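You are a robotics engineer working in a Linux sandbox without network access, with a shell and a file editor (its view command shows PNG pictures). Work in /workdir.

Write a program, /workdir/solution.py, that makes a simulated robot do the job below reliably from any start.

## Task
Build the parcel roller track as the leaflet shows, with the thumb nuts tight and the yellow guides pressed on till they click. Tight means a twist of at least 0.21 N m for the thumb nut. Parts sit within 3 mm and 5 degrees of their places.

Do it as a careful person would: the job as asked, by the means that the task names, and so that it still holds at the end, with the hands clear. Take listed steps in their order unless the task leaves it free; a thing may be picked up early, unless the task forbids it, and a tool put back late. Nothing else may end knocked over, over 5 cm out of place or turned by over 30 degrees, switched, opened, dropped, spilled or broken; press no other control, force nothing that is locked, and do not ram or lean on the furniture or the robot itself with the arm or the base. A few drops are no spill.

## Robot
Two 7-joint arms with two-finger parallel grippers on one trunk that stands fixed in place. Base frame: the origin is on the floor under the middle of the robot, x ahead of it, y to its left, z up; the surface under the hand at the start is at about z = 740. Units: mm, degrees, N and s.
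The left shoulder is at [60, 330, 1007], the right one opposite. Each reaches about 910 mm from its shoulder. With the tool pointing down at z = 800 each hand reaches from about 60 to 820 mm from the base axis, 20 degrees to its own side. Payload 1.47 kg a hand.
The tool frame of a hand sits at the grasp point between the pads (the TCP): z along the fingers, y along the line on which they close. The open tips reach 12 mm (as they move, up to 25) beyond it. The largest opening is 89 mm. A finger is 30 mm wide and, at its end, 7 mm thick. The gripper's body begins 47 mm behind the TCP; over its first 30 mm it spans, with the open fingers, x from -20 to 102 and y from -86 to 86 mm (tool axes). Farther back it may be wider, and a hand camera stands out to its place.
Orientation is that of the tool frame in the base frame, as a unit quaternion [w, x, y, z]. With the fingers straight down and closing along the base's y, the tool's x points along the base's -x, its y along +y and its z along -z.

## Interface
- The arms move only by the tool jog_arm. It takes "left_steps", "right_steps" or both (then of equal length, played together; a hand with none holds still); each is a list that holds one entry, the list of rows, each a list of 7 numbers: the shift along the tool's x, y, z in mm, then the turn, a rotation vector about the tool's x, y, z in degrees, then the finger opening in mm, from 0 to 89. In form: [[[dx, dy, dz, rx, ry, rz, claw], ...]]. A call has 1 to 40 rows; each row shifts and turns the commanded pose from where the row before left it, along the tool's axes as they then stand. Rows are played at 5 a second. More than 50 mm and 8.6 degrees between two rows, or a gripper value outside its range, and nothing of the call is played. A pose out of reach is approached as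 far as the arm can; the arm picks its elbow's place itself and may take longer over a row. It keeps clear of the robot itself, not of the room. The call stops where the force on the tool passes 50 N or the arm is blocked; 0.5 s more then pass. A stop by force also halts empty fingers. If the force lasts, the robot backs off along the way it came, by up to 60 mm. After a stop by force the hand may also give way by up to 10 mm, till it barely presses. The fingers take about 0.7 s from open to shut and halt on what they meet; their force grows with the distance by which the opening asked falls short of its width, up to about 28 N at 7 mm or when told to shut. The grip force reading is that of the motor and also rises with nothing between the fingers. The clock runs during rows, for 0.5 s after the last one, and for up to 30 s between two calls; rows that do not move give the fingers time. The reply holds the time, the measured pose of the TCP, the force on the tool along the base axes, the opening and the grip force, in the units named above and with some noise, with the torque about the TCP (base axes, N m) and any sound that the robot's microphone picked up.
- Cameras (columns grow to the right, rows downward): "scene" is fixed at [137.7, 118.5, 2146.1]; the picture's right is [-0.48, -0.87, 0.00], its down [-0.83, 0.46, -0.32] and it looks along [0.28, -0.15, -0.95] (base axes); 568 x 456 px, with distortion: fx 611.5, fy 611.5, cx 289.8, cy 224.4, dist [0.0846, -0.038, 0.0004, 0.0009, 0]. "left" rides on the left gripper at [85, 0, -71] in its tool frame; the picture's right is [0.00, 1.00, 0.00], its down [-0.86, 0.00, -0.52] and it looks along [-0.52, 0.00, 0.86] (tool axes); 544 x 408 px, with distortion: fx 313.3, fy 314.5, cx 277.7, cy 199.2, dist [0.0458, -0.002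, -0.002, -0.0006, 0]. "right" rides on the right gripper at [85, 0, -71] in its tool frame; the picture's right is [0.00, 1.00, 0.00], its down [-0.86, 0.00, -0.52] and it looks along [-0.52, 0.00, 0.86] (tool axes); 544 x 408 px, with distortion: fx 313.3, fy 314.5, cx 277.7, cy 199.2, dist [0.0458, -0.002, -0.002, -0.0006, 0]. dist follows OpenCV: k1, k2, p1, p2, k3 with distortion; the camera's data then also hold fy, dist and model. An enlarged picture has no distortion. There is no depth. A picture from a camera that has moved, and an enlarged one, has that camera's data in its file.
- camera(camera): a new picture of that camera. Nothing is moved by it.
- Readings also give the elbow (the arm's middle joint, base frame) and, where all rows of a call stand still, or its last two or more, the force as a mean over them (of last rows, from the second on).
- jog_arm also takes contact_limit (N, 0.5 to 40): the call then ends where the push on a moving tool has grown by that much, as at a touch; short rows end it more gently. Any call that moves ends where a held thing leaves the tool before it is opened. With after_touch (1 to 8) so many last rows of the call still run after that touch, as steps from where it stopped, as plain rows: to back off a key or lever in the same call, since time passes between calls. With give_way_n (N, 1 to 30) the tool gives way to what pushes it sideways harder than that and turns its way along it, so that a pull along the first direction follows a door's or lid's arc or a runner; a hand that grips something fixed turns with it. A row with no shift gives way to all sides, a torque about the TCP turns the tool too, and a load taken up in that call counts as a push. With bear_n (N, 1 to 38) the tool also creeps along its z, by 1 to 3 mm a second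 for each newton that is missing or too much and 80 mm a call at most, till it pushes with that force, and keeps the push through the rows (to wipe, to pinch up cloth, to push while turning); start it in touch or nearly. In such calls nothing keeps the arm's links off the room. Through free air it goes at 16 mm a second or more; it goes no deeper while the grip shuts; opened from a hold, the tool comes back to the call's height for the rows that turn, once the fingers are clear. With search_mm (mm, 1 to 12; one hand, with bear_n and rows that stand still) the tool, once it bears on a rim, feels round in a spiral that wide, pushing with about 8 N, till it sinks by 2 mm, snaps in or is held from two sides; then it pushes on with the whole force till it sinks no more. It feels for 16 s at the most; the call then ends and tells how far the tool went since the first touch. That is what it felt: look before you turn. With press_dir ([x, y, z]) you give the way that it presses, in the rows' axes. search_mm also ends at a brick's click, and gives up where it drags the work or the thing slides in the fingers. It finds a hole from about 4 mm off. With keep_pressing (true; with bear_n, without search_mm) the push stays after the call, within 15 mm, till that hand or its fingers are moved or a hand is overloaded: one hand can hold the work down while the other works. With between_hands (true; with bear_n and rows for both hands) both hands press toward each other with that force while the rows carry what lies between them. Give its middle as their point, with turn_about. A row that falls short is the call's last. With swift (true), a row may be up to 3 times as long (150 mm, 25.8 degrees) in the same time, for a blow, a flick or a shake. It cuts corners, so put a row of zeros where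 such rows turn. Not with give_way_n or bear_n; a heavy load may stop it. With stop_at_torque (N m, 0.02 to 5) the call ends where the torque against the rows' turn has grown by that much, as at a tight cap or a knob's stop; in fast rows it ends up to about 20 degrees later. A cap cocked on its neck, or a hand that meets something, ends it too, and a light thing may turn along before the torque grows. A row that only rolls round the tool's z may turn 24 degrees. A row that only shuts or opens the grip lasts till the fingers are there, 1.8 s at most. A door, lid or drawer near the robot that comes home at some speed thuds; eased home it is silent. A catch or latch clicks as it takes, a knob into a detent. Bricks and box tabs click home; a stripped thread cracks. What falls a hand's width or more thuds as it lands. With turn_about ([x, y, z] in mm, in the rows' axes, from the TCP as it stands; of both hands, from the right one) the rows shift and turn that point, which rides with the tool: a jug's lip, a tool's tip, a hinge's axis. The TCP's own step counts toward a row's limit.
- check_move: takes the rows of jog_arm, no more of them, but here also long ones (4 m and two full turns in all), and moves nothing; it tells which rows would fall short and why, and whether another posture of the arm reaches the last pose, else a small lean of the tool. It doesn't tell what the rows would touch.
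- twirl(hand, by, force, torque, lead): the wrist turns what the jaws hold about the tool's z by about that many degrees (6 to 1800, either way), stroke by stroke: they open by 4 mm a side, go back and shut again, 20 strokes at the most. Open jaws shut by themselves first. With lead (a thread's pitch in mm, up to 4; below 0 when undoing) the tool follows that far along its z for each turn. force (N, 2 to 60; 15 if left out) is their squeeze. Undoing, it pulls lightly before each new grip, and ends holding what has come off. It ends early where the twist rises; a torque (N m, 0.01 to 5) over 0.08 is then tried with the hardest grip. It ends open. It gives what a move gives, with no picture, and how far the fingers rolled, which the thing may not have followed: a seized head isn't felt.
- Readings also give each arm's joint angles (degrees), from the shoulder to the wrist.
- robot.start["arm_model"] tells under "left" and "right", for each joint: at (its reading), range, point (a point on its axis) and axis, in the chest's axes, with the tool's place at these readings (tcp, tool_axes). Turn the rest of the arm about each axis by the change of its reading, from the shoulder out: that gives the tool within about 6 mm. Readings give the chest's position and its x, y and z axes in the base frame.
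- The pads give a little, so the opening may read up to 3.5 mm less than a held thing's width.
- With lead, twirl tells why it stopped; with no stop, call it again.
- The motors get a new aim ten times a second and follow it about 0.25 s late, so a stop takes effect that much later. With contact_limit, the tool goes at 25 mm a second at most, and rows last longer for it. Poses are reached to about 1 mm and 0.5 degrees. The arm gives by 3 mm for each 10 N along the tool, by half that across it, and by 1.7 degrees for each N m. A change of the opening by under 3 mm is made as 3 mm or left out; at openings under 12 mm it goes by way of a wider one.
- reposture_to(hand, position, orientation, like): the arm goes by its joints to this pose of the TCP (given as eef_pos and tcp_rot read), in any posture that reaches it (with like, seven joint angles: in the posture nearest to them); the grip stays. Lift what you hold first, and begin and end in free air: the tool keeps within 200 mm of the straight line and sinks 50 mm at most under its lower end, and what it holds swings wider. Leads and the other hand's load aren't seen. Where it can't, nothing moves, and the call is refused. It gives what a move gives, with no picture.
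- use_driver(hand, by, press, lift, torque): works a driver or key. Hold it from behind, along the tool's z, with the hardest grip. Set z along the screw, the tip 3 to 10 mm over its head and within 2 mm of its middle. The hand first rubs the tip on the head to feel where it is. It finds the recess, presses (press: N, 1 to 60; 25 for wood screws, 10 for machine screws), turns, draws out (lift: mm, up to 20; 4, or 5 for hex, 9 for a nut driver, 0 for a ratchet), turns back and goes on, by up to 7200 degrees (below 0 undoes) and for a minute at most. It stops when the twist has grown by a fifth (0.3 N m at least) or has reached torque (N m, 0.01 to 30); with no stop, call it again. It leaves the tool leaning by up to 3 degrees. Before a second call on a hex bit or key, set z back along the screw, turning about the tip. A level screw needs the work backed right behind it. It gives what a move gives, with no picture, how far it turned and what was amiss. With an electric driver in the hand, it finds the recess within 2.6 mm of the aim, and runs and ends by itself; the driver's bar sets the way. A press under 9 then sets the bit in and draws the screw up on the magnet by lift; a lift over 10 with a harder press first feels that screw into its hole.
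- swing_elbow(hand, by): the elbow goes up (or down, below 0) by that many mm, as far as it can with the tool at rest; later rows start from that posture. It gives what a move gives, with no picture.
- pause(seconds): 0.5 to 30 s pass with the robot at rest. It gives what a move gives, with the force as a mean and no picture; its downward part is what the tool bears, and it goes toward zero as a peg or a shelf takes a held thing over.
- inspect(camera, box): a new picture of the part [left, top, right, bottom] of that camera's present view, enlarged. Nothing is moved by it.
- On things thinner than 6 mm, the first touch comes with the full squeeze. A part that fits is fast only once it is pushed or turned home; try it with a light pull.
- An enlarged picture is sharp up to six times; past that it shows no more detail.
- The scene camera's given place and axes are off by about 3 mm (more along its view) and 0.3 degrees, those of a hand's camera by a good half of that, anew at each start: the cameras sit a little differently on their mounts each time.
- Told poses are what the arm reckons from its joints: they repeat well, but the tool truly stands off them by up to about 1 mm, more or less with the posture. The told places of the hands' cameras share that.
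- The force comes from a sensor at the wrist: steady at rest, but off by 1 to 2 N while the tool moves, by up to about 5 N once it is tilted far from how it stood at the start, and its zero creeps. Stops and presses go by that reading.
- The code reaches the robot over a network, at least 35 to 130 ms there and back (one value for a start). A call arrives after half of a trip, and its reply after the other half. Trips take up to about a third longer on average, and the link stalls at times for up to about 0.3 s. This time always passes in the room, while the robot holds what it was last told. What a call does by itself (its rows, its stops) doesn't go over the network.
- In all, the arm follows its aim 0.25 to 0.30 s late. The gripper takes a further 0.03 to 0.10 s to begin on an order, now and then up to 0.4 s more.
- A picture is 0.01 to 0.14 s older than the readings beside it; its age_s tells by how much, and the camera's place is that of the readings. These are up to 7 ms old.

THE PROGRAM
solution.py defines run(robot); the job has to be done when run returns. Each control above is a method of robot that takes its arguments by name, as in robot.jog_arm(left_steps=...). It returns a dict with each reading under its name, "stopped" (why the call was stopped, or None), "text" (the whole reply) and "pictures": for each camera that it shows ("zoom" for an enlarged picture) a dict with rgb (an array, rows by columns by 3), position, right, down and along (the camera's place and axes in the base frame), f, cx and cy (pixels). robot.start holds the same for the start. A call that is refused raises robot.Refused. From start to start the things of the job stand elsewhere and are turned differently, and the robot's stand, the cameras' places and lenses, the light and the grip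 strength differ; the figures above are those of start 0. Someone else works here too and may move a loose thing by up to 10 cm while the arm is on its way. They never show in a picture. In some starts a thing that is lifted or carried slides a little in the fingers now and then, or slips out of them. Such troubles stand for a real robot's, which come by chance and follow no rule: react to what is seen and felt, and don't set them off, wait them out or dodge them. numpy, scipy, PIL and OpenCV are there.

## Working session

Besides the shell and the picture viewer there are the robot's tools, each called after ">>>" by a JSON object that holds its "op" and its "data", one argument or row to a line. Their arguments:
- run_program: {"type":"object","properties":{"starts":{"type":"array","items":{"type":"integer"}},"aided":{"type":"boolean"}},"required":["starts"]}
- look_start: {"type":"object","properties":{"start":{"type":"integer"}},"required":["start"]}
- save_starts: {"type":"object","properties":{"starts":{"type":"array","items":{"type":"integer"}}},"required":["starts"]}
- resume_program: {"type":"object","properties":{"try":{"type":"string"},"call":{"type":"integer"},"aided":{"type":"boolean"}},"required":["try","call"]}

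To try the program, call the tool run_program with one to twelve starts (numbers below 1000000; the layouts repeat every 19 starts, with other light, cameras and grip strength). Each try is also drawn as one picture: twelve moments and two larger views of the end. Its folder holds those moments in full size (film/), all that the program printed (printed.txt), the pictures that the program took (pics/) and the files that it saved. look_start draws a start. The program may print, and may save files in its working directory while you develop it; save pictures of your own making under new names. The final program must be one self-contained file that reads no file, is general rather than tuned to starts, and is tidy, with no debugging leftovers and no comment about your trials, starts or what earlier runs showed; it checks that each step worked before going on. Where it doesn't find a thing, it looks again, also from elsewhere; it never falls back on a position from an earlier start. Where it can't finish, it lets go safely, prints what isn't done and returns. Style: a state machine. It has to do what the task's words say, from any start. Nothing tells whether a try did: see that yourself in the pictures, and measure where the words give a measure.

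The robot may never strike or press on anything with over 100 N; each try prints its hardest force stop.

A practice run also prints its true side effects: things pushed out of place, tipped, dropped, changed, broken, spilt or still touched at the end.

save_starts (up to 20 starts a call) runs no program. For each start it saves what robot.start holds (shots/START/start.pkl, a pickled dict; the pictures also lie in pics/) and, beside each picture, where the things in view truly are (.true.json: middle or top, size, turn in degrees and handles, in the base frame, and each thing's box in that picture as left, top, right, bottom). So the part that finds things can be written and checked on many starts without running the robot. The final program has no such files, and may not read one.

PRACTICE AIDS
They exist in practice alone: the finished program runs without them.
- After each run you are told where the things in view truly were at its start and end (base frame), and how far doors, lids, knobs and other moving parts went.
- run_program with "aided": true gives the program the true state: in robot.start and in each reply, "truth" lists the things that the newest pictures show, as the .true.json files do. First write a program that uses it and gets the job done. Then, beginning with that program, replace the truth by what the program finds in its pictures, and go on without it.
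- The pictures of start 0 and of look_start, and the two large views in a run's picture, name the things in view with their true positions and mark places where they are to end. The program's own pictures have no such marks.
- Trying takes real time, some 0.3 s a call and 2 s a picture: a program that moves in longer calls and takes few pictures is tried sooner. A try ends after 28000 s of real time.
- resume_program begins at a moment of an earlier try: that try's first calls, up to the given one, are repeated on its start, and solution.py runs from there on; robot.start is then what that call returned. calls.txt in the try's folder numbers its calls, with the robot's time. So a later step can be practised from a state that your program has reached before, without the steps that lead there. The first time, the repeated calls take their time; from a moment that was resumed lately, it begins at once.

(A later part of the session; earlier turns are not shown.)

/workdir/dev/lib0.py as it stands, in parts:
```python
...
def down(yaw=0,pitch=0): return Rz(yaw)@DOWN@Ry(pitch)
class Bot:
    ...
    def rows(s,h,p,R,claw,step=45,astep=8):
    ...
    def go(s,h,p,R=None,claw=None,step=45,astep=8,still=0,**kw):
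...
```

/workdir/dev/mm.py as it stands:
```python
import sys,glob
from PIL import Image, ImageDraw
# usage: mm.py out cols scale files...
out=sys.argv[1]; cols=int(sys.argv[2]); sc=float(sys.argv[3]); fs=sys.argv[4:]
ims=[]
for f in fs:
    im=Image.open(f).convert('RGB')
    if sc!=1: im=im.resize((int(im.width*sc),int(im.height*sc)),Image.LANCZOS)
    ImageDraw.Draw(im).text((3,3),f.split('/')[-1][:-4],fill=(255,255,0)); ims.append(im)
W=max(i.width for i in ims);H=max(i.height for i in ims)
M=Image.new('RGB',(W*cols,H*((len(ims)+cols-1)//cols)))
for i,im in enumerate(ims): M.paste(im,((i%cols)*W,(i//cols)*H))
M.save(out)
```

View /workdir/view/a.png

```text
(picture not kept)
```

```bash
cd /workdir; cat > dev/e5.py <<'EOF'
def run(robot):
    b=Bot(robot)
    h='right'
    r=robot.reposture_to(hand=h,position=[550,-250,950],orientation=[0,1,0,0],like=[20,10,-10,110,0,60,10]); b.last=r
    print(r['text'])
    R=down(180,0)
    def raw(rows,**k):
        b.last=robot.jog_arm(right_steps=[rows],**k); print('raw',rows[0],len(rows),b.last['right_eef_pos'],b.last['right_tcp_rot'],b.last['right_contact_force'],b.last['right_width'],b.last['right_finger_force'],b.last['clock'],b.last['stopped'])
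    b.go(h,[635,-120,850],R)
    for i in range(3): raw([[0,0,0,0,0,0,88.8]])
    for i in range(5): raw([[0.3,0,0,0,0,0,88.8]])
    for i in range(5): raw([[0,0.3,0,0,0,0,88.8]])
    for i in range(3): raw([[0,0,0,0,0,0.2,88.8]])
    for i in range(3): raw([[20,0,0,0,0,0,88.8]]); raw([[-20,0,0,0,0,0,88.8]])
    for i in range(4): b.go(h,[635,-120,850],R)
    for w in (89,60,45,35,20,0):
        b.go(h,[635,-170,795],R,claw=w,still=3)
        b.go(h,[635,-170,755],R,step=1.5,contact_limit=3,still=2)
        b.last=robot.pause(seconds=0.5); print('   tip',w,b.last['right_eef_pos'],b.last['right_contact_force'],b.last['right_width'])
        b.go(h,[635,-170,795],R)
    for pos in ([635,-335,0],[500,-140,0],[375,-200,0]):
        b.go(h,[pos[0],pos[1]+15,850],R); b.go(h,[pos[0],pos[1]+15,785],R)
        b.go(h,[pos[0],pos[1]+15,745],R,step=1.5,contact_limit=3,still=2)
        b.last=robot.pause(seconds=0.5); print('   tip',b.last['right_eef_pos'],b.last['right_contact_force'],b.last['right_width'])
        b.go(h,[pos[0],pos[1]+15,850],R)
EOF
cat dev/lib0.py dev/e5.py > solution.py
```

```text
(no output)
```

>>> {"op": "run_program", "data": {
  "starts": [0],
  "aided": true
}}

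```text
start 0: the program ran to its end; ended at 98 s after 67 calls; force stops 0; side effects: none; picture: runs/008_start0/film.png
truly, at the start (base frame, mm): notched rail middle [585.0, -355.0, 766.0], turned 0.0 degrees; notched rail middle [585.0, -415.0, 766.0], turned 0.0 degrees; steel roller middle [673.0, 120.0, 761.0], turned -90.0 degrees; steel roller middle [497.0, 120.0, 761.0], turned -90.0 degrees; steel roller middle [673.0, 178.0, 761.0], turned -90.0 degrees; steel roller middle [497.0, 178.0, 761.0], turned -90.0 degrees; steel roller middle [673.0, 236.0, 761.0], turned -90.0 degrees; steel roller middle [497.0, 236.0, 761.0], turned -90.0 degrees; steel roller middle [673.0, 294.0, 761.0], turned -90.0 degrees; end stop middle [470.0, -260.0, 780.0], turned -90.0 degrees; side guide middle [585.0, -475.0, 759.0], turned 0.0 degrees; side guide middle [532.0, -561.0, 759.0], turned -154.0 degrees; thumb nut middle [513.0, -78.0, 767.0], turned 110.0 degrees; thumb nut middle [407.0, -180.0, 767.0], turned 92.0 degrees; thumb nut middle [411.0, 3.0, 767.0], turned -49.0 degrees; thumb nut middle [494.0, -211.0, 767.0], turned -84.0 degrees
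truly, at the end (base frame, mm): notched rail middle [585.0, -355.0, 766.0], turned 0.0 degrees; notched rail middle [585.0, -415.0, 766.0], turned 0.0 degrees; steel roller middle [673.0, 120.0, 761.0], turned -90.0 degrees; steel roller middle [497.0, 120.0, 761.0], turned -90.0 degrees; steel roller middle [673.0, 178.0, 761.0], turned -90.0 degrees; steel roller middle [497.0, 178.0, 761.0], turned -90.0 degrees; steel roller middle [673.0, 236.0, 761.0], turned -90.0 degrees; steel roller middle [497.0, 236.0, 761.0], turned -90.0 degrees; steel roller middle [673.0, 294.0, 761.0], turned -90.0 degrees; end stop middle [470.0, -260.0, 780.0], turned -90.0 degrees; side guide middle [585.0, -475.0, 759.0], turned 0.0 degrees; side guide middle [532.0, -561.0, 759.0], turned -154.0 degrees; thumb nut middle [513.0, -78.0, 767.0], turned 110.0 degrees; thumb nut middle [407.0, -180.0, 767.0], turned 92.0 degrees; thumb nut middle [411.0, 3.0, 767.0], turned -49.0 degrees; thumb nut middle [494.0, -211.0, 767.0], turned -84.0 degrees
8, 36.3, -6.3, 95.5, 5.0, 48.8, 12.6] t 72.5
right go [ 635. -320.  850.] err [-0.2 -0.6 -0.4] [-0.11  0.23 -0.23] F [0.0, 0.1, -0.4] w 0.0 None J [8.9, 27.3, -9.1, 100.7, 5.2, 52.2, -2.7] t 74.3
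right go [ 635. -320.  785.] err [ 0.5  0.5 -0.6] [ 0.11 -0.    0.34] F [-0.1, 0.1, -0.3] w 0.0 None J [8.2, 33.7, -8.1, 102.3, 6.6, 44.5, -3.0] t 75.6
right go [ 635. -320.  745.] err [ 0.7  0.8 27.8] [ 0.11 -0.    0.34] F [-0.4, -0.3, 0.3] w 0.0 stopped in row 10 (right hand): the force on the tool changed by as much as was asked; the commanded pose now lies on the row's line, as far along as the tool got J [8.0, 35.0, -7.9, 102.4, 6.8, 43.1, -3.1] t 78.2
   tip [635.6, -319.2, 772.8] [-0.2, -0.1, 0.1] 0.0
right go [ 635. -320.  850.] err [ 0.1 -0.2  0.2] [ 0.11  0.11 -0.23] F [-0.2, 0.2, 0.0] w 0.0 None J [8.4, 27.3, -8.6, 100.4, 5.1, 52.5, -2.7] t 80.6
right go [ 500. -125.  850.] err [-0.7 -0.6 -0.1] [ 0.11  0.11 -0.11] F [0.0, -0.1, 0.2] w 0.0 None J [26.4, 11.7, -1.5, 123.2, 0.4, 45.0, 24.5] t 82.5
right go [ 500. -125.  785.] err [-0.5  0.  -0.5] [-0.34 -0.34 -0.23] F [-0.1, 0.0, 0.2] w 0.0 None J [26.2, 19.7, -1.2, 124.7, 0.3, 36.0, 24.6] t 83.5
right go [ 500. -125.  745.] err [-0.6 -0.3 27.8] [-0.23 -0.23 -0.  ] F [-0.2, -0.1, 0.2] w 0.0 stopped in row 10 (right hand): the force on the tool changed by as much as was asked; the commanded pose now lies on the row's line, as far along as the tool got J [26.2, 21.2, -1.2, 124.9, 0.4, 34.2, 24.8] t 86.1
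   tip [499.5, -125.2, 772.8] [-0.2, -0.1, 0.2] 0.0
right go [ 500. -125.  850.] err [0.1 0.2 0.5] [ 0.11 -0.11 -0.  ] F [-0.1, -0.3, 0.3] w 0.0 None J [25.9, 11.9, -1.0, 122.7, 0.5, 45.4, 24.6] t 88.3
right go [ 375. -185.  850.] err [-0.1 -0.7 -1.4] [ 0.11 -0.   -0.  ] F [0.2, 0.0, 0.0] w 0.0 None J [25.2, -12.5, -0.7, 151.8, -0.1, 40.6, 24.6] t 90.0
right go [ 375. -185.  785.] err [-0.2  0.2  0.1] [-0.34  0.11  0.11] F [0.4, 0.2, 0.0] w 0.0 None J [25.1, -1.5, -0.2, 154.3, -0.6, 27.2, 25.5] t 91.2
right go [ 375. -185.  745.] err [ 0.1  0.3 18.9] [-0.34  0.23 -0.  ] F [-0.3, 0.2, 0.1] w 0.0 stopped in row 17 (right hand): the force on the tool changed by as much as was asked; the commanded pose now lies on the row's line, as far along as the tool got J [25.0, 2.9, -0.2, 154.4, -0.8, 22.6, 25.6] t 95.2
   tip [375.1, -184.7, 763.9] [-0.1, -0.4, 0.3] 0.0
right go [ 375. -185.  850.] err [ 0.1 -1.2 -0.4] [ 0.46  0.11 -0.  ] F [-0.1, -0.4, -0.3] w 0.0 None J [24.4, -12.8, -0.1, 151.9, 0.6, 40.5, 23.9] t 97.4
```

```bash
cd /workdir; cut -c1-130 runs/008_start0/printed.txt | head -62
```

```text
clock: 4.0
left_eef_pos: [452.5, 97.2, 1052.7]
left_tcp_rot: [0.0, -0.001, 1.0, 0.0]
left_contact_force: [0.1, 0.1, 0.7]
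left_wrist_torque: [-0.01, 0.02, -0.01]
left_width: 88.8
left_finger_force: 0.0
left_joint angles: [27.7, -4.5, 2.9, 107.9, 0.2, 76.6, -149.5]
left_elbow: [85.0, 313.9, 1302.9]
right_eef_pos: [550.1, -249.9, 949.9]
right_tcp_rot: [0.002, 1.0, 0.0, 0.001]
right_contact_force: [0.0, -0.1, 0.0]
right_wrist_torque: [0.02, 0.01, 0.0]
right_width: 88.8
right_finger_force: 0.1
right_joint angles: [21.2, 6.1, -12.3, 112.7, 1.2, 61.3, 8.4]
right_elbow: [141.1, -311.0, 1292.8]
chest position: [-0.0, 0.0, 1007.1]
chest axes: [[1.0, 0.0, 0.0], [0.0, 1.0, 0.0], [0.0, 0.0, 1.0]]
right go [ 635. -120.  850.] err [-0.1 -0.5  1.9] [ 0.11 -0.11  0.11] F [0.0, 0.0, -0.2] w 88.8 None J [25.6, 34.1, -7.1, 89.2, 4.
raw [0, 0, 0, 0, 0, 0, 88.8] 1 [634.1, -119.7, 850.7] [-0.001, 1.0, -0.001, -0.001] [0.2, -0.2, 0.0] 88.8 0.1 8.1 None
raw [0, 0, 0, 0, 0, 0, 88.8] 1 [634.3, -119.5, 850.4] [0.0, 1.0, -0.001, -0.001] [-0.2, -0.1, -0.1] 88.8 0.1 9.0 None
raw [0, 0, 0, 0, 0, 0, 88.8] 1 [634.3, -119.5, 850.4] [0.0, 1.0, -0.001, -0.001] [-0.1, -0.3, -0.1] 88.8 0.1 9.9 None
raw [0.3, 0, 0, 0, 0, 0, 88.8] 1 [635.4, -119.9, 850.2] [0.0, 1.0, -0.001, -0.001] [-0.2, -0.2, -0.1] 88.8 0.1 10.8 None
raw [0.3, 0, 0, 0, 0, 0, 88.8] 1 [635.4, -119.8, 850.1] [0.0, 1.0, -0.001, -0.001] [-0.3, -0.2, 0.0] 88.8 0.1 11.6 None
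raw [0.3, 0, 0, 0, 0, 0, 88.8] 1 [635.4, -119.8, 850.2] [0.0, 1.0, -0.001, -0.001] [-0.3, 0.1, -0.1] 88.8 0.0 12.5 None
raw [0.3, 0, 0, 0, 0, 0, 88.8] 1 [635.4, -119.8, 850.2] [0.0, 1.0, -0.001, -0.001] [-0.2, -0.2, -0.2] 88.8 0.0 13.4 None
raw [0.3, 0, 0, 0, 0, 0, 88.8] 1 [636.7, -119.5, 850.5] [-0.001, 1.0, -0.001, 0.0] [-0.2, 0.2, 0.0] 88.8 0.2 14.2 None
raw [0, 0.3, 0, 0, 0, 0, 88.8] 1 [636.4, -119.5, 850.2] [0.0, 1.0, -0.001, -0.001] [-0.2, 0.2, -0.2] 88.8 0.0 15.1 None
raw [0, 0.3, 0, 0, 0, 0, 88.8] 1 [636.0, -120.4, 850.3] [0.0, 1.0, -0.001, -0.001] [-0.3, -0.1, 0.0] 88.8 0.1 16.0 None
raw [0, 0.3, 0, 0, 0, 0, 88.8] 1 [636.1, -120.3, 850.4] [0.0, 1.0, -0.001, -0.001] [-0.1, 0.1, -0.1] 88.8 0.1 16.9 None
raw [0, 0.3, 0, 0, 0, 0, 88.8] 1 [636.0, -120.3, 850.3] [0.0, 1.0, -0.001, -0.001] [-0.2, 0.0, -0.1] 88.8 0.1 17.8 None
raw [0, 0.3, 0, 0, 0, 0, 88.8] 1 [636.0, -120.3, 850.4] [0.0, 1.0, -0.001, -0.001] [0.1, -0.1, -0.3] 88.8 0.0 18.6 None
raw [0, 0, 0, 0, 0, 0.2, 88.8] 1 [636.0, -120.3, 850.3] [0.0, 1.0, -0.001, -0.001] [0.0, 0.1, -0.2] 88.8 0.0 19.5 None
raw [0, 0, 0, 0, 0, 0.2, 88.8] 1 [636.0, -120.3, 850.3] [0.0, 1.0, -0.001, -0.001] [-0.3, -0.2, -0.2] 88.8 0.0 20.4 None
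raw [0, 0, 0, 0, 0, 0.2, 88.8] 1 [635.6, -121.7, 850.1] [0.0, 1.0, -0.005, -0.001] [0.0, 0.0, -0.3] 88.8 0.0 21.3 None
raw [20, 0, 0, 0, 0, 0, 88.8] 1 [656.0, -121.0, 850.7] [-0.001, 1.0, -0.005, -0.001] [0.3, -0.2, -0.4] 88.8 0.1 22.2 None
raw [-20, 0, 0, 0, 0, 0, 88.8] 1 [635.7, -121.4, 849.8] [0.0, 1.0, -0.005, -0.001] [-0.3, -0.1, 0.1] 88.8 0.2 23.1 None
raw [20, 0, 0, 0, 0, 0, 88.8] 1 [655.9, -121.5, 850.3] [-0.001, 1.0, -0.005, -0.001] [-0.1, 0.1, 0.2] 88.8 0.0 24.0 None
raw [-20, 0, 0, 0, 0, 0, 88.8] 1 [636.1, -121.0, 849.8] [0.0, 1.0, -0.005, -0.001] [-0.3, -0.3, -0.3] 88.8 0.1 24.9 None
raw [20, 0, 0, 0, 0, 0, 88.8] 1 [656.0, -121.1, 850.8] [-0.001, 1.0, -0.005, -0.001] [-0.2, 0.0, 0.1] 88.8 0.0 25.7 None
raw [-20, 0, 0, 0, 0, 0, 88.8] 1 [635.3, -121.4, 849.5] [0.0, 1.0, -0.005, -0.001] [-0.1, 0.0, 0.1] 88.8 0.0 26.6 None
right go [ 635. -120.  850.] err [1.2 0.7 1.3] [ 0.11 -0.    0.11] F [0.2, -0.2, -0.1] w 88.8 None J [25.3, 34.4, -6.7, 88.8, 4.6,
right go [ 635. -120.  850.] err [-0.3 -0.5 -0.6] [-0.   -0.11  0.11] F [0.3, 0.2, -0.2] w 88.8 None J [25.3, 34.2, -6.7, 89.4, 4.
right go [ 635. -120.  850.] err [-0.2 -0.4  0.4] [ 0.11 -0.    0.11] F [-0.2, 0.1, 0.0] w 88.8 None J [25.3, 34.1, -6.7, 89.3, 4.
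right go [ 635. -120.  850.] err [0.2 0.6 0.5] [ 0.11 -0.   -0.46] F [0.0, -0.1, -0.1] w 88.8 None J [25.3, 34.3, -6.6, 89.1, 4.5,
right go [ 635. -170.  795.] err [-0.1  0.2 -1. ] [0.   0.   0.11] F [-0.1, 0.0, -0.2] w 88.8 None J [21.3, 36.2, -6.9, 96.1, 5.5,
right go [ 635. -170.  755.] err [-0.1 -0.5 12.7] [0.   0.   0.11] F [0.0, 0.2, 0.2] w 88.8 stopped in row 21 (right hand): the fo
   tip 89 [634.9, -170.5, 767.7] [-0.1, 0.1, 0.1] 88.8
right go [ 635. -170.  795.] err [ 0.1 -0.3 -0.1] [0.   0.   0.11] F [0.0, -0.1, -0.4] w 88.8 None J [21.2, 36.2, -6.7, 96.0, 5.4,
right go [ 635. -170.  795.] err [ 0.2 -0.1  0.1] [ 0.11 -0.    0.11] F [-0.1, 0.0, -0.2] w 60.0 None J [21.2, 36.2, -6.7, 96.0, 5
right go [ 635. -170.  755.] err [ 0.3  0.2 21.5] [0.   0.   0.11] F [0.3, 0.0, 0.6] w 60.0 stopped in row 14 (right hand): the fo
   tip 60 [635.3, -169.8, 776.5] [0.0, -0.2, 0.4] 60.0
right go [ 635. -170.  795.] err [-0.7  0.  -0.3] [0.   0.   0.11] F [0.0, -0.1, 0.0] w 60.0 None J [21.2, 36.1, -6.6, 96.2, 5.3, 
right go [ 635. -170.  795.] err [-0.5  0.1  0. ] [ 0.11  0.11 -0.46] F [0.1, -0.2, -0.1] w 44.9 None J [21.1, 36.1, -6.5, 96.2, 5
right go [ 635. -170.  755.] err [ 0.9  0.4 23.9] [0.   0.   0.11] F [-0.1, 0.0, 0.5] w 44.9 stopped in row 13 (right hand): the f
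   tip 45 [635.9, -169.6, 778.9] [0.0, -0.2, 0.4] 44.9
right go [ 635. -170.  795.] err [-0.9 -0.5 -0.8] [0.   0.   0.11] F [0.1, 0.2, 0.1] w 44.9 None J [21.1, 36.0, -6.6, 96.4, 5.2, 4
right go [ 635. -170.  795.] err [0.2 0.4 1. ] [ 0.    0.11 -0.46] F [0.0, 0.0, -0.2] w 34.8 None J [21.0, 36.0, -6.4, 96.0, 5.1, 
right go [ 635. -170.  755.] err [ 0.5  0.3 25. ] [0.   0.   0.11] F [0.2, 0.1, 0.2] w 34.8 stopped in row 13 (right hand): the fo
   tip 35 [635.4, -169.8, 780.0] [0.2, 0.1, 0.1] 34.8
right go [ 635. -170.  795.] err [-0.2  0.2 -1.2] [0.   0.11 0.11] F [-0.1, 0.3, -0.4] w 34.8 None J [21.0, 36.2, -6.5, 96.2, 5.1,
```

```bash
cd /workdir; grep tip runs/008_start0/printed.txt; grep -o "allow.*" runs/008_start0/printed.txt | head -3
```

```text
   tip 89 [634.9, -170.5, 767.7] [-0.1, 0.1, 0.1] 88.8
   tip 60 [635.3, -169.8, 776.5] [0.0, -0.2, 0.4] 60.0
   tip 45 [635.9, -169.6, 778.9] [0.0, -0.2, 0.4] 44.9
   tip 35 [635.4, -169.8, 780.0] [0.2, 0.1, 0.1] 34.8
   tip 20 [635.5, -170.1, 780.6] [-0.2, -0.1, 0.2] 19.9
   tip 0 [634.9, -170.4, 779.7] [-0.1, 0.3, 0.3] 0.0
   tip [635.6, -319.2, 772.8] [-0.2, -0.1, 0.1] 0.0
   tip [499.5, -125.2, 772.8] [-0.2, -0.1, 0.2] 0.0
   tip [375.1, -184.7, 763.9] [-0.1, -0.4, 0.3] 0.0
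```

```bash
cd /workdir; cat > dev/lib1.py <<'EOF'
import numpy as np, math
from scipy.spatial.transform import Rotation as Rot
np.set_printoptions(suppress=True,precision=2,linewidth=200)
def quatR(q): return Rot.from_quat([q[1],q[2],q[3],q[0]]).as_matrix()
def Rq(R): q=Rot.from_matrix(R).as_quat(); return [float(q[3]),*map(float,q[:3])]
def Rz(a): return Rot.from_euler('z',a,degrees=True).as_matrix()
def Ry(a): return Rot.from_euler('y',a,degrees=True).as_matrix()
def Rx(a): return Rot.from_euler('x',a,degrees=True).as_matrix()
DOWN=np.diag([1.,-1,-1])
def down(yaw=0,lean=0): return Rz(yaw)@DOWN@Ry(lean)   # yaw = heading of the camera side
V=lambda *a: np.array(a,float)
class Arm:
    def __init__(s,robot,h):
        s.r=robot; s.h=h; s.last=robot.start; s.sync(); s.claw=s.last[h+'_width']; s.rows=[]
    def meas(s): return np.array(s.last[s.h+'_eef_pos'],float),quatR(s.last[s.h+'_tcp_rot'])
    def sync(s): s.p,s.R=s.meas()
    def to(s,p=None,R=None,claw=None,step=45,turn=8,hold=0,dz=0):
        p=(s.p if p is None else np.array(p,float))+[0,0,dz]; R=s.R if R is None else R
        if claw is not None: s.claw=float(claw)
        rv=Rot.from_matrix(s.R.T@R).as_rotvec(degrees=True)
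        n=max(1,math.ceil(np.linalg.norm(p-s.p)/step),math.ceil(np.linalg.norm(rv)/turn))
        d=(p-s.p)/n
        for i in range(n):
            s.rows.append([*map(float,s.R.T@d),*map(float,rv/n),s.claw]); s.R=s.R@Rot.from_rotvec(rv/n,degrees=True).as_matrix()
        s.p=p; s.rows+=[[0,0,0,0,0,0,s.claw]]*hold
        return s
    def show(s,tag=''):
        q,Q=s.meas(); L=s.last; h=s.h
        extra=[l for l in L['text'].split('\n') if not l.startswith(('left','right','chest','clock'))]
        print(tag,h[0],q,'e',q-s.p,Rot.from_matrix(Q@s.R.T).as_rotvec(degrees=True),'F',L[h+'_contact_force'],'T',L[h+'_wrist_torque'],'w',L[h+'_width'],L[h+'_finger_force'],'t',L['clock'],extra)
    def go(s,tag='',**kw):
        rows,s.rows=s.rows,[]
        for i in range(0,len(rows),40):
            s.last=s.r.jog_arm(**{s.h+'_steps':[rows[i:i+40]]},**kw)
            if s.last['stopped']: break
        s.show(tag)
        if s.last['stopped'] or 'bear_n' in kw:
            q,Q=s.meas()
            if 'search_mm' in kw or 'stop_at_torque' in kw: s.sync()
            else: s.p=V(s.p[0],s.p[1],q[2])
        return s.last
    def post(s,p,R,like):
        s.last=s.r.reposture_to(hand=s.h,position=list(map(float,p)),orientation=Rq(R),like=like); s.p=V(*p); s.R=R; s.show('post'); print(s.last[s.h+'_joint angles'])
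    def pic(s): return s.r.camera(camera=s.h)
CAMP=np.array([85,0,-71.]); CAMR=np.array([[0,1,0],[-0.8557,0,-0.5175],[-0.5175,0,0.8557]])
def zoom(a,P,half):
    p,R=a.meas(); d=CAMR@(R.T@(np.array(P)-p)-CAMP)
    u=277.7+313.3*d[0]/d[2]; v=199.2+314.5*d[1]/d[2]; w=313.3*half/d[2]
    box=[max(0,u-w),max(0,v-w*.75),min(544,u+w),min(408,v+w*.75)]
    if box[2]-box[0]<10 or box[3]-box[1]<10: print('outside',P); return
    return a.r.inspect(camera=a.h,box=[int(x) for x in box])
def truth(r,name): print([(t['centre'],t['yaw'],t['tilt'],t['foot_top_z']) for t in r['truth'] if name in t['name']])
EOF
cat > dev/a1.py <<'EOF'
def run(robot):
    L=Arm(robot,'left'); A=Arm(robot,'right')
    L.post([450,450,950],down(0),[-15,10,0,110,0,60,15])
    A.post([550,-350,900],down(0),[0,10,0,110,0,60,0])
    for (ry,sx) in ((-355,701),(-415,569)):
        A.to([585,ry,850],down(0),claw=36).to([585,ry,810]).go()
        A.to([585,ry,782],step=5).go('down',contact_limit=5)
        A.to(claw=0,hold=3).go('grip')
        A.to(dz=20,step=5).to(dz=60,step=20,hold=3).go('lift'); truth(A.pic(),'rail')
        A.to([sx,-120,862],down(90),step=30,turn=6).to([sx,-120,815],step=15,hold=3).go('over'); truth(A.pic(),'rail')
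        A.to([sx,-120,780],step=2).go('place',contact_limit=4); truth(A.pic(),'rail')
        A.to(claw=30,hold=2).to(dz=70).go('off'); truth(A.pic(),'rail')
    # nut
    A.to([513,-78,860],down(110-120+30),claw=50).to([513,-78,815]).go(); A.pic()
    A.to([513,-78,792],step=5).go('down',contact_limit=5)
    A.to(claw=0,hold=3).go('grip'); A.pic()
    A.to(dz=20,step=5).to(dz=50,step=20,hold=3).go('lift'); truth(A.pic(),'nut')
    A.to([569,-272,862],down(90)).to([569,-272,825],step=15,hold=3).go('over'); truth(A.pic(),'nut')
    A.to([569,-272,800],step=1).go('place',contact_limit=4); truth(A.pic(),'nut')
    A.to(hold=3).go('bear',bear_n=6); truth(A.pic(),'nut')
    robot.camera(camera='scene')
EOF
cat dev/lib1.py dev/a1.py > solution.py
```

```text
(no output)
```

>>> {"op": "run_program", "data": {
  "starts": [0],
  "aided": true
}}

```text
start 0: the program ran to its end; ended at 63 s after 38 calls; force stops 0; side effects: track nut0 is still touched; track stop is still touched; picture: runs/009_start0/film.png
truly, at the start (base frame, mm): notched rail middle [585.0, -355.0, 766.0], turned 0.0 degrees; notched rail middle [585.0, -415.0, 766.0], turned 0.0 degrees; steel roller middle [673.0, 120.0, 761.0], turned -90.0 degrees; steel roller middle [497.0, 120.0, 761.0], turned -90.0 degrees; steel roller middle [673.0, 178.0, 761.0], turned -90.0 degrees; steel roller middle [497.0, 178.0, 761.0], turned -90.0 degrees; steel roller middle [673.0, 236.0, 761.0], turned -90.0 degrees; steel roller middle [497.0, 236.0, 761.0], turned -90.0 degrees; steel roller middle [673.0, 294.0, 761.0], turned -90.0 degrees; end stop middle [470.0, -260.0, 780.0], turned -90.0 degrees; side guide middle [585.0, -475.0, 759.0], turned 0.0 degrees; side guide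 middle [532.0, -561.0, 759.0], turned -154.0 degrees; thumb nut middle [513.0, -78.0, 767.0], turned 110.0 degrees; thumb nut middle [407.0, -180.0, 767.0], turned 92.0 degrees; thumb nut middle [411.0, 3.0, 767.0], turned -49.0 degrees; thumb nut middle [494.0, -211.0, 767.0], turned -84.0 degrees
truly, at the end (base frame, mm): notched rail middle [662.0, -192.0, 786.0], turned 60.0 degrees; notched rail middle [568.0, -29.0, 778.0], turned 77.0 degrees; steel roller middle [673.0, 120.0, 761.0], turned -90.0 degrees; steel roller middle [497.0, 120.0, 761.0], turned -90.0 degrees; steel roller middle [673.0, 178.0, 761.0], turned -90.0 degrees; steel roller middle [497.0, 178.0, 761.0], turned -90.0 degrees; steel roller middle [673.0, 236.0, 761.0], turned -90.0 degrees; steel roller middle [497.0, 236.0, 761.0], turned -90.0 degrees; steel roller middle [673.0, 294.0, 761.0], turned -90.0 degrees; end stop middle [474.0, -260.0, 783.0], turned -90.0 degrees; side guide middle [581.0, -485.0, 759.0], turned -6.0 degrees; side guide middle [531.0, -565.0, 759.0], turned -165.0 degrees; thumb nut middle [520.0, -270.0, 806.0], turned 179.0 degrees; thumb nut middle [407.0, -180.0, 767.0], turned 92.0 degrees; thumb nut middle [411.0, 3.0, 767.0], turned -49.0 degrees; thumb nut middle [494.0, -211.0, 767.0], turned -84.0 degrees
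.89  -0.08 -15.85] F [0.0, 0.0, -0.9] T [0.21, -0.04, 0.04] w 7.9 28.0 t 44.3 ["stopped in row 15 (right hand): the force on the tool changed by as much as was asked; the commanded pose now lies on the row's line, as far along as the tool got"]
[([662.0, -192.0, 786.0], 60.0, 6, [754.0, 818.0]), ([579.0, -32.0, 782.0], 74.0, 3, [756.0, 808.0])]
off r [ 552.5 -126.2  862.3] e [-16.5  -6.2  -0.7] [  0.     0.16 -15.85] F [0.0, -0.1, -0.2] T [0.01, 0.0, 0.0] w 29.5 0.0 t 46.5 []
[([662.0, -192.0, 786.0], 60.0, 6, [754.0, 818.0]), ([568.0, -29.0, 778.0], 77.0, 15, [749.0, 808.0])]
 r [510.9 -69.9 815.4] e [-2.1  8.1  0.4] [  0.09   0.13 -16.1 ] F [-0.2, 0.5, 0.0] T [-0.07, -0.04, 0.01] w 49.6 0.0 t 49.3 []
down r [511.  -70.2 792.1] e [-2.   7.8  0.1] [  0.09   0.13 -15.99] F [0.0, -0.2, -0.1] T [0.03, -0.01, 0.01] w 49.6 0.1 t 51.1 []
grip r [511.  -70.4 792.4] e [-2.   7.6  0.4] [  0.09   0.13 -15.99] F [0.1, 0.0, 0.1] T [0.05, 0.02, 0.01] w 30.0 28.3 t 52.8 []
lift r [511.3 -69.9 862.2] e [-1.7  8.1  0.2] [  0.09   0.13 -15.99] F [-0.2, -0.3, -0.3] T [0.04, -0.03, 0.01] w 30.0 28.2 t 55.6 []
[([514.0, -69.0, 837.0], 109.0, 0, [819.0, 856.0]), ([407.0, -180.0, 767.0], 92.0, 0, [749.0, 786.0]), ([411.0, 3.0, 767.0], -49.0, 0, [749.0, 786.0]), ([494.0, -211.0, 767.0], -84.0, 0, [749.0, 786.0])]
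over r [ 516.1 -272.9  835.1] e [-52.9  -0.9  10.1] [  0.24  -0.41 -16.26] F [1.0, -2.5, 16.0] T [0.13, 0.27, 0.04] w 30.0 27.9 t 59.4 []
[([517.0, -269.0, 807.0], 179.0, 1, [788.0, 825.0]), ([407.0, -180.0, 767.0], 92.0, 0, [749.0, 786.0]), ([411.0, 3.0, 767.0], -49.0, 0, [749.0, 786.0]), ([494.0, -211.0, 767.0], -84.0, 0, [749.0, 786.0])]
place r [ 517.7 -273.   835.2] e [-51.3  -1.   35.2] [  0.33  -0.49 -16.42] F [-0.2, -0.2, 1.1] T [0.04, 0.0, 0.0] w 30.0 27.5 t 61.1 ["stopped in row 5 (right hand): the force on the tool changed by as much as was asked; the commanded pose now lies on the row's line, as far along as the tool got"]
[([518.0, -270.0, 807.0], 179.0, 1, [788.0, 825.0]), ([407.0, -180.0, 767.0], 92.0, 0, [749.0, 786.0]), ([411.0, 3.0, 767.0], -49.0, 0, [749.0, 786.0]), ([494.0, -211.0, 767.0], -84.0, 0, [749.0, 786.0])]
bear r [ 519.3 -273.1  834.9] e [-49.7  -1.1  -0.3] [  0.49  -0.65 -16.42] F [0.5, 0.1, 6.3] T [0.06, 0.08, 0.0] w 30.0 28.1 t 62.7 []
[([520.0, -270.0, 806.0], 179.0, 1, [788.0, 825.0]), ([407.0, -180.0, 767.0], 92.0, 0, [749.0, 786.0]), ([411.0, 3.0, 767.0], -49.0, 0, [749.0, 786.0]), ([494.0, -211.0, 767.0], -84.0, 0, [749.0, 786.0])]
```

```bash
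cd /workdir; cut -c1-230 runs/009_start0/printed.txt | head -32; tail -3 runs/009_start0/calls.txt;  python3 dev/mm.py view/a.png 5 0.6 $(ls runs/009_start0/pics/*.png | grep -v 000_)
```

```text
post l [450.  450.  949.6] e [ 0.   0.  -0.4] [ 0.   -0.11  0.23] F [-0.1, 0.2, 0.5] T [-0.03, -0.02, 0.0] w 88.8 0.0 t 3.5 []
[11.6, -11.9, -27.2, 131.2, -6.3, 59.5, -11.8]
post r [ 550.4 -350.1  900. ] e [ 0.4 -0.1  0. ] [-0.11  0.    0.  ] F [0.0, -0.2, 0.0] T [0.03, -0.01, 0.01] w 88.8 0.0 t 7.3 []
[1.1, 8.2, -3.6, 118.5, 0.6, 53.2, -2.8]
 r [ 585.8 -355.5  810.1] e [ 0.8 -0.5  0.1] [-0.11  0.23  0.11] F [-0.2, 0.0, 0.2] T [0.0, -0.04, -0.01] w 36.0 0.0 t 8.6 []
down r [ 585.5 -355.   781.9] e [ 0.5  0.  -0.1] [-0.11  0.11  0.11] F [0.0, -0.1, 0.0] T [0.01, 0.0, 0.0] w 35.5 0.0 t 10.4 []
grip r [ 585.7 -355.   782. ] e [0.7 0.  0. ] [-0.11  0.    0.  ] F [0.1, -0.3, 1.5] T [0.0, 0.12, -0.11] w 7.9 28.2 t 12.3 []
lift r [ 584.8 -355.   861.9] e [-0.2  0.  -0.1] [-0.11  0.11  0.11] F [-0.1, 0.0, -2.4] T [0.01, -0.02, 0.0] w 7.9 28.1 t 15.0 []
[([584.0, -354.0, 846.0], 0.0, 0, [829.0, 863.0]), ([585.0, -415.0, 766.0], 0.0, 0, [749.0, 783.0])]
over r [ 680.  -162.7  862. ] e [-21.  -42.7  47. ] [  0.08   0.08 -16.01] F [0.2, -0.3, -0.2] T [0.05, 0.01, 0.0] w 0.0 22.0 t 18.2 ['stopped in row 13 (right hand): the held thing left the tool; the commanded pose is now the mea
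[([663.0, -192.0, 786.0], 60.0, 6, [754.0, 818.0]), ([585.0, -415.0, 766.0], 0.0, 0, [749.0, 783.0])]
place r [ 680.4 -162.7  824.7] e [-20.6 -42.7  44.7] [ -0.08   0.08 -16.26] F [0.2, -0.4, 0.8] T [0.04, -0.02, 0.01] w 0.0 22.9 t 23.4 ["stopped in row 22 (right hand): the force on the tool changed by as much as was asked; the co
[([663.0, -192.0, 786.0], 60.0, 6, [753.0, 818.0]), ([585.0, -415.0, 766.0], 0.0, 0, [749.0, 783.0])]
off r [ 679.6 -163.   895.3] e [-21.4 -43.    0.6] [  0.    0.  -16.1] F [0.1, -0.2, 0.0] T [0.04, 0.01, 0.0] w 30.0 0.1 t 25.7 []
[([662.0, -192.0, 786.0], 60.0, 6, [754.0, 818.0]), ([585.0, -415.0, 766.0], 0.0, 0, [749.0, 783.0])]
 r [ 487.  -414.5  810.8] e [-98.    0.5   0.8] [ -0.     0.11 -16.1 ] F [-0.4, 0.0, 0.0] T [0.01, -0.06, 0.0] w 36.0 0.1 t 29.1 []
down r [ 487.  -414.5  781.6] e [-98.    0.5  -0.4] [ -0.12   0.12 -15.87] F [-0.2, 0.2, -0.1] T [-0.02, -0.03, 0.0] w 36.0 0.1 t 31.0 []
grip r [ 487.2 -413.8  782.7] e [-97.8   1.2   0.7] [ -0.11   0.11 -15.74] F [-0.5, 0.9, 0.1] T [-0.09, -0.42, 0.18] w 7.9 27.9 t 32.7 []
lift r [ 486.6 -413.6  862.5] e [-98.4   1.4   0.5] [ -0.12   0.35 -15.87] F [0.2, 0.0, -2.6] T [0.06, 0.24, 0.0] w 7.9 28.0 t 35.4 []
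[([662.0, -192.0, 786.0], 60.0, 6, [754.0, 818.0]), ([580.0, -439.0, 846.0], -16.0, 0, [828.0, 863.0])]
over r [ 552.6 -126.1  815.4] e [-16.4  -6.1   0.4] [ -0.16   0.   -15.85] F [-0.1, -0.5, -2.6] T [-0.13, 0.05, 0.01] w 7.9 28.0 t 40.6 []
[([662.0, -192.0, 786.0], 60.0, 6, [754.0, 818.0]), ([579.0, -32.0, 799.0], 74.0, 0, [782.0, 816.0])]
place r [ 553.4 -125.8  793. ] e [-15.6  -5.8  13. ] [  0.89  -0.08 -15.85] F [0.0, 0.0, -0.9] T [0.21, -0.04, 0.04] w 7.9 28.0 t 44.3 ["stopped in row 15 (right hand): the force on the tool changed by as much as was asked; the co
[([662.0, -192.0, 786.0], 60.0, 6, [754.0, 818.0]), ([579.0, -32.0, 782.0], 74.0, 3, [756.0, 808.0])]
off r [ 552.5 -126.2  862.3] e [-16.5  -6.2  -0.7] [  0.     0.16 -15.85] F [0.0, -0.1, -0.2] T [0.01, 0.0, 0.0] w 29.5 0.0 t 46.5 []
[([662.0, -192.0, 786.0], 60.0, 6, [754.0, 818.0]), ([568.0, -29.0, 778.0], 77.0, 15, [749.0, 808.0])]
 r [510.9 -69.9 815.4] e [-2.1  8.1  0.4] [  0.09   0.13 -16.1 ] F [-0.2, 0.5, 0.0] T [-0.07, -0.04, 0.01] w 49.6 0.0 t 49.3 []
down r [511.  -70.2 792.1] e [-2.   7.8  0.1] [  0.09   0.13 -15.99] F [0.0, -0.2, -0.1] T [0.03, -0.01, 0.01] w 49.6 0.1 t 51.1 []
grip r [511.  -70.4 792.4] e [-2.   7.6  0.4] [  0.09   0.13 -15.99] F [0.1, 0.0, 0.1] T [0.05, 0.02, 0.01] w 30.0 28.3 t 52.8 []
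lift r [511.3 -69.9 862.2] e [-1.7  8.1  0.2] [  0.09   0.13 -15.99] F [-0.2, -0.3, -0.3] T [0.04, -0.03, 0.01] w 30.0 28.2 t 55.6 []
[([514.0, -69.0, 837.0], 109.0, 0, [819.0, 856.0]), ([407.0, -180.0, 767.0], 92.0, 0, [749.0, 786.0]), ([411.0, 3.0, 767.0], -49.0, 0, [749.0, 786.0]), ([494.0, -211.0, 767.0], -84.0, 0, [749.0, 786.0])]
over r [ 516.1 -272.9  835.1] e [-52.9  -0.9  10.1] [  0.24  -0.41 -16.26] F [1.0, -2.5, 16.0] T [0.13, 0.27, 0.04] w 30.0 27.9 t 59.4 []
36 62.7 s jog_arm
37 62.8 s camera
38 63.0 s camera
```

View /workdir/view/a.png

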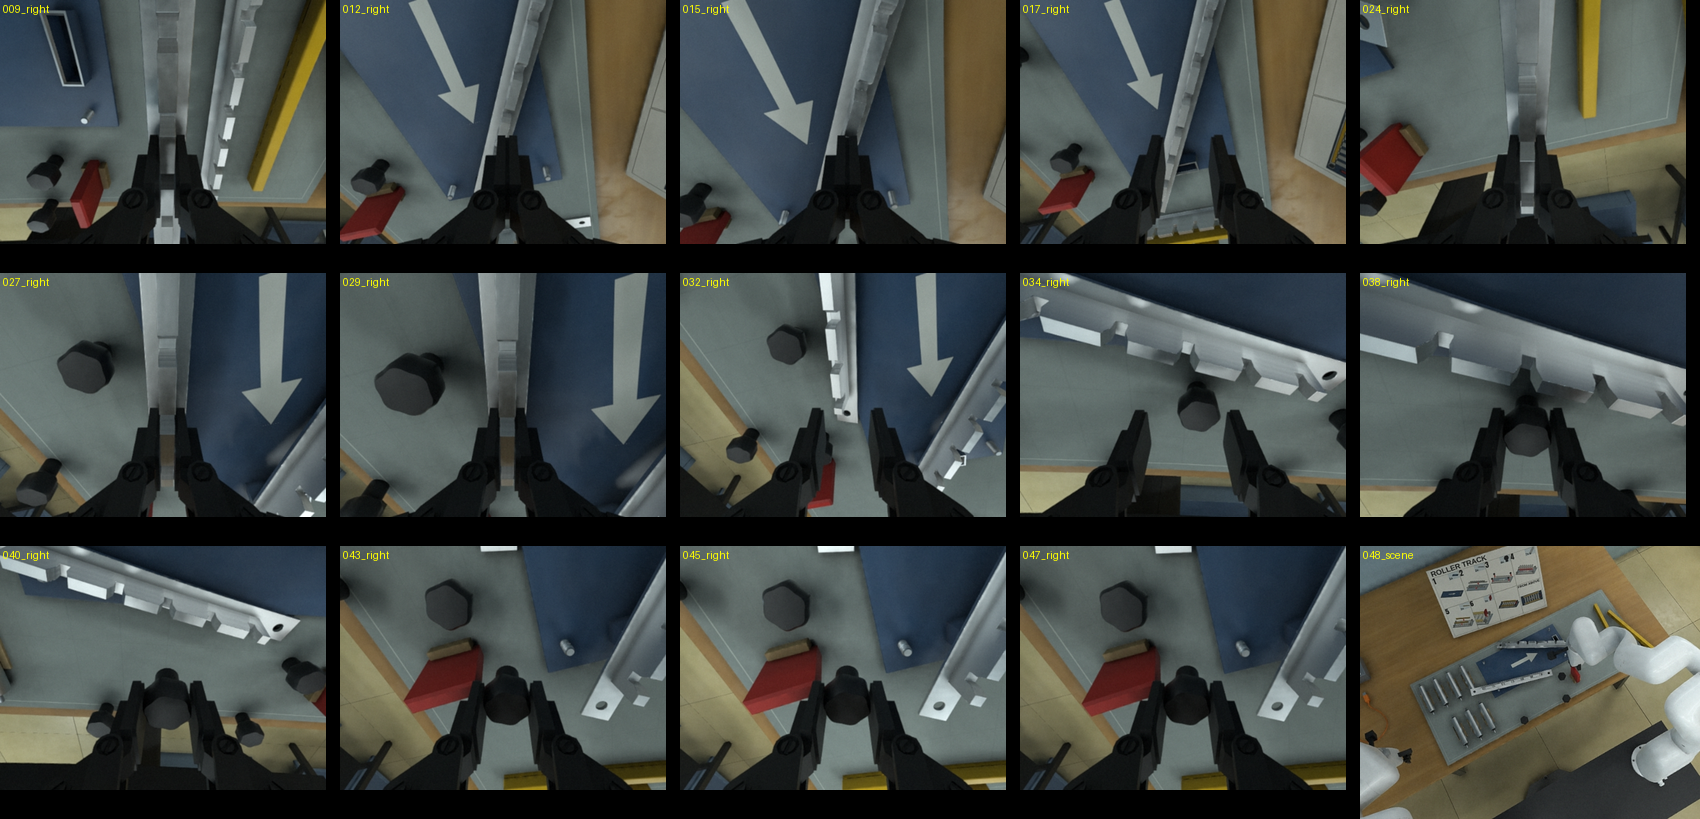

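```bash
cd /workdir; python3 - <<'EOF'
s=open('dev/lib1.py').read()
s=s.replace("        if s.last['stopped'] or 'bear_n' in kw:","        if s.last['stopped'] and 'left the tool' in s.last['stopped']: raise SystemExit('dropped')\n        if s.last['stopped'] or 'bear_n' in kw:")
s=s.replace("s.last[h+'_wrist_torque']","s.last[h+'_wrist_torque']").replace("'t',L['clock'],extra)","'t',L['clock'],[e.split('; the commanded')[0].replace('the force on the tool changed by as much as was asked','touch') for e in extra])")
open('dev/lib1.py','w').write(s)
s=open('dev/a1.py').read()
s=s.replace("513,-78","467,-109").replace("110-120+30","-141+120+30")
open('dev/a1.py','w').write(s)
EOF
cat dev/lib1.py dev/a1.py > solution.py
```

```text
(no output)
```

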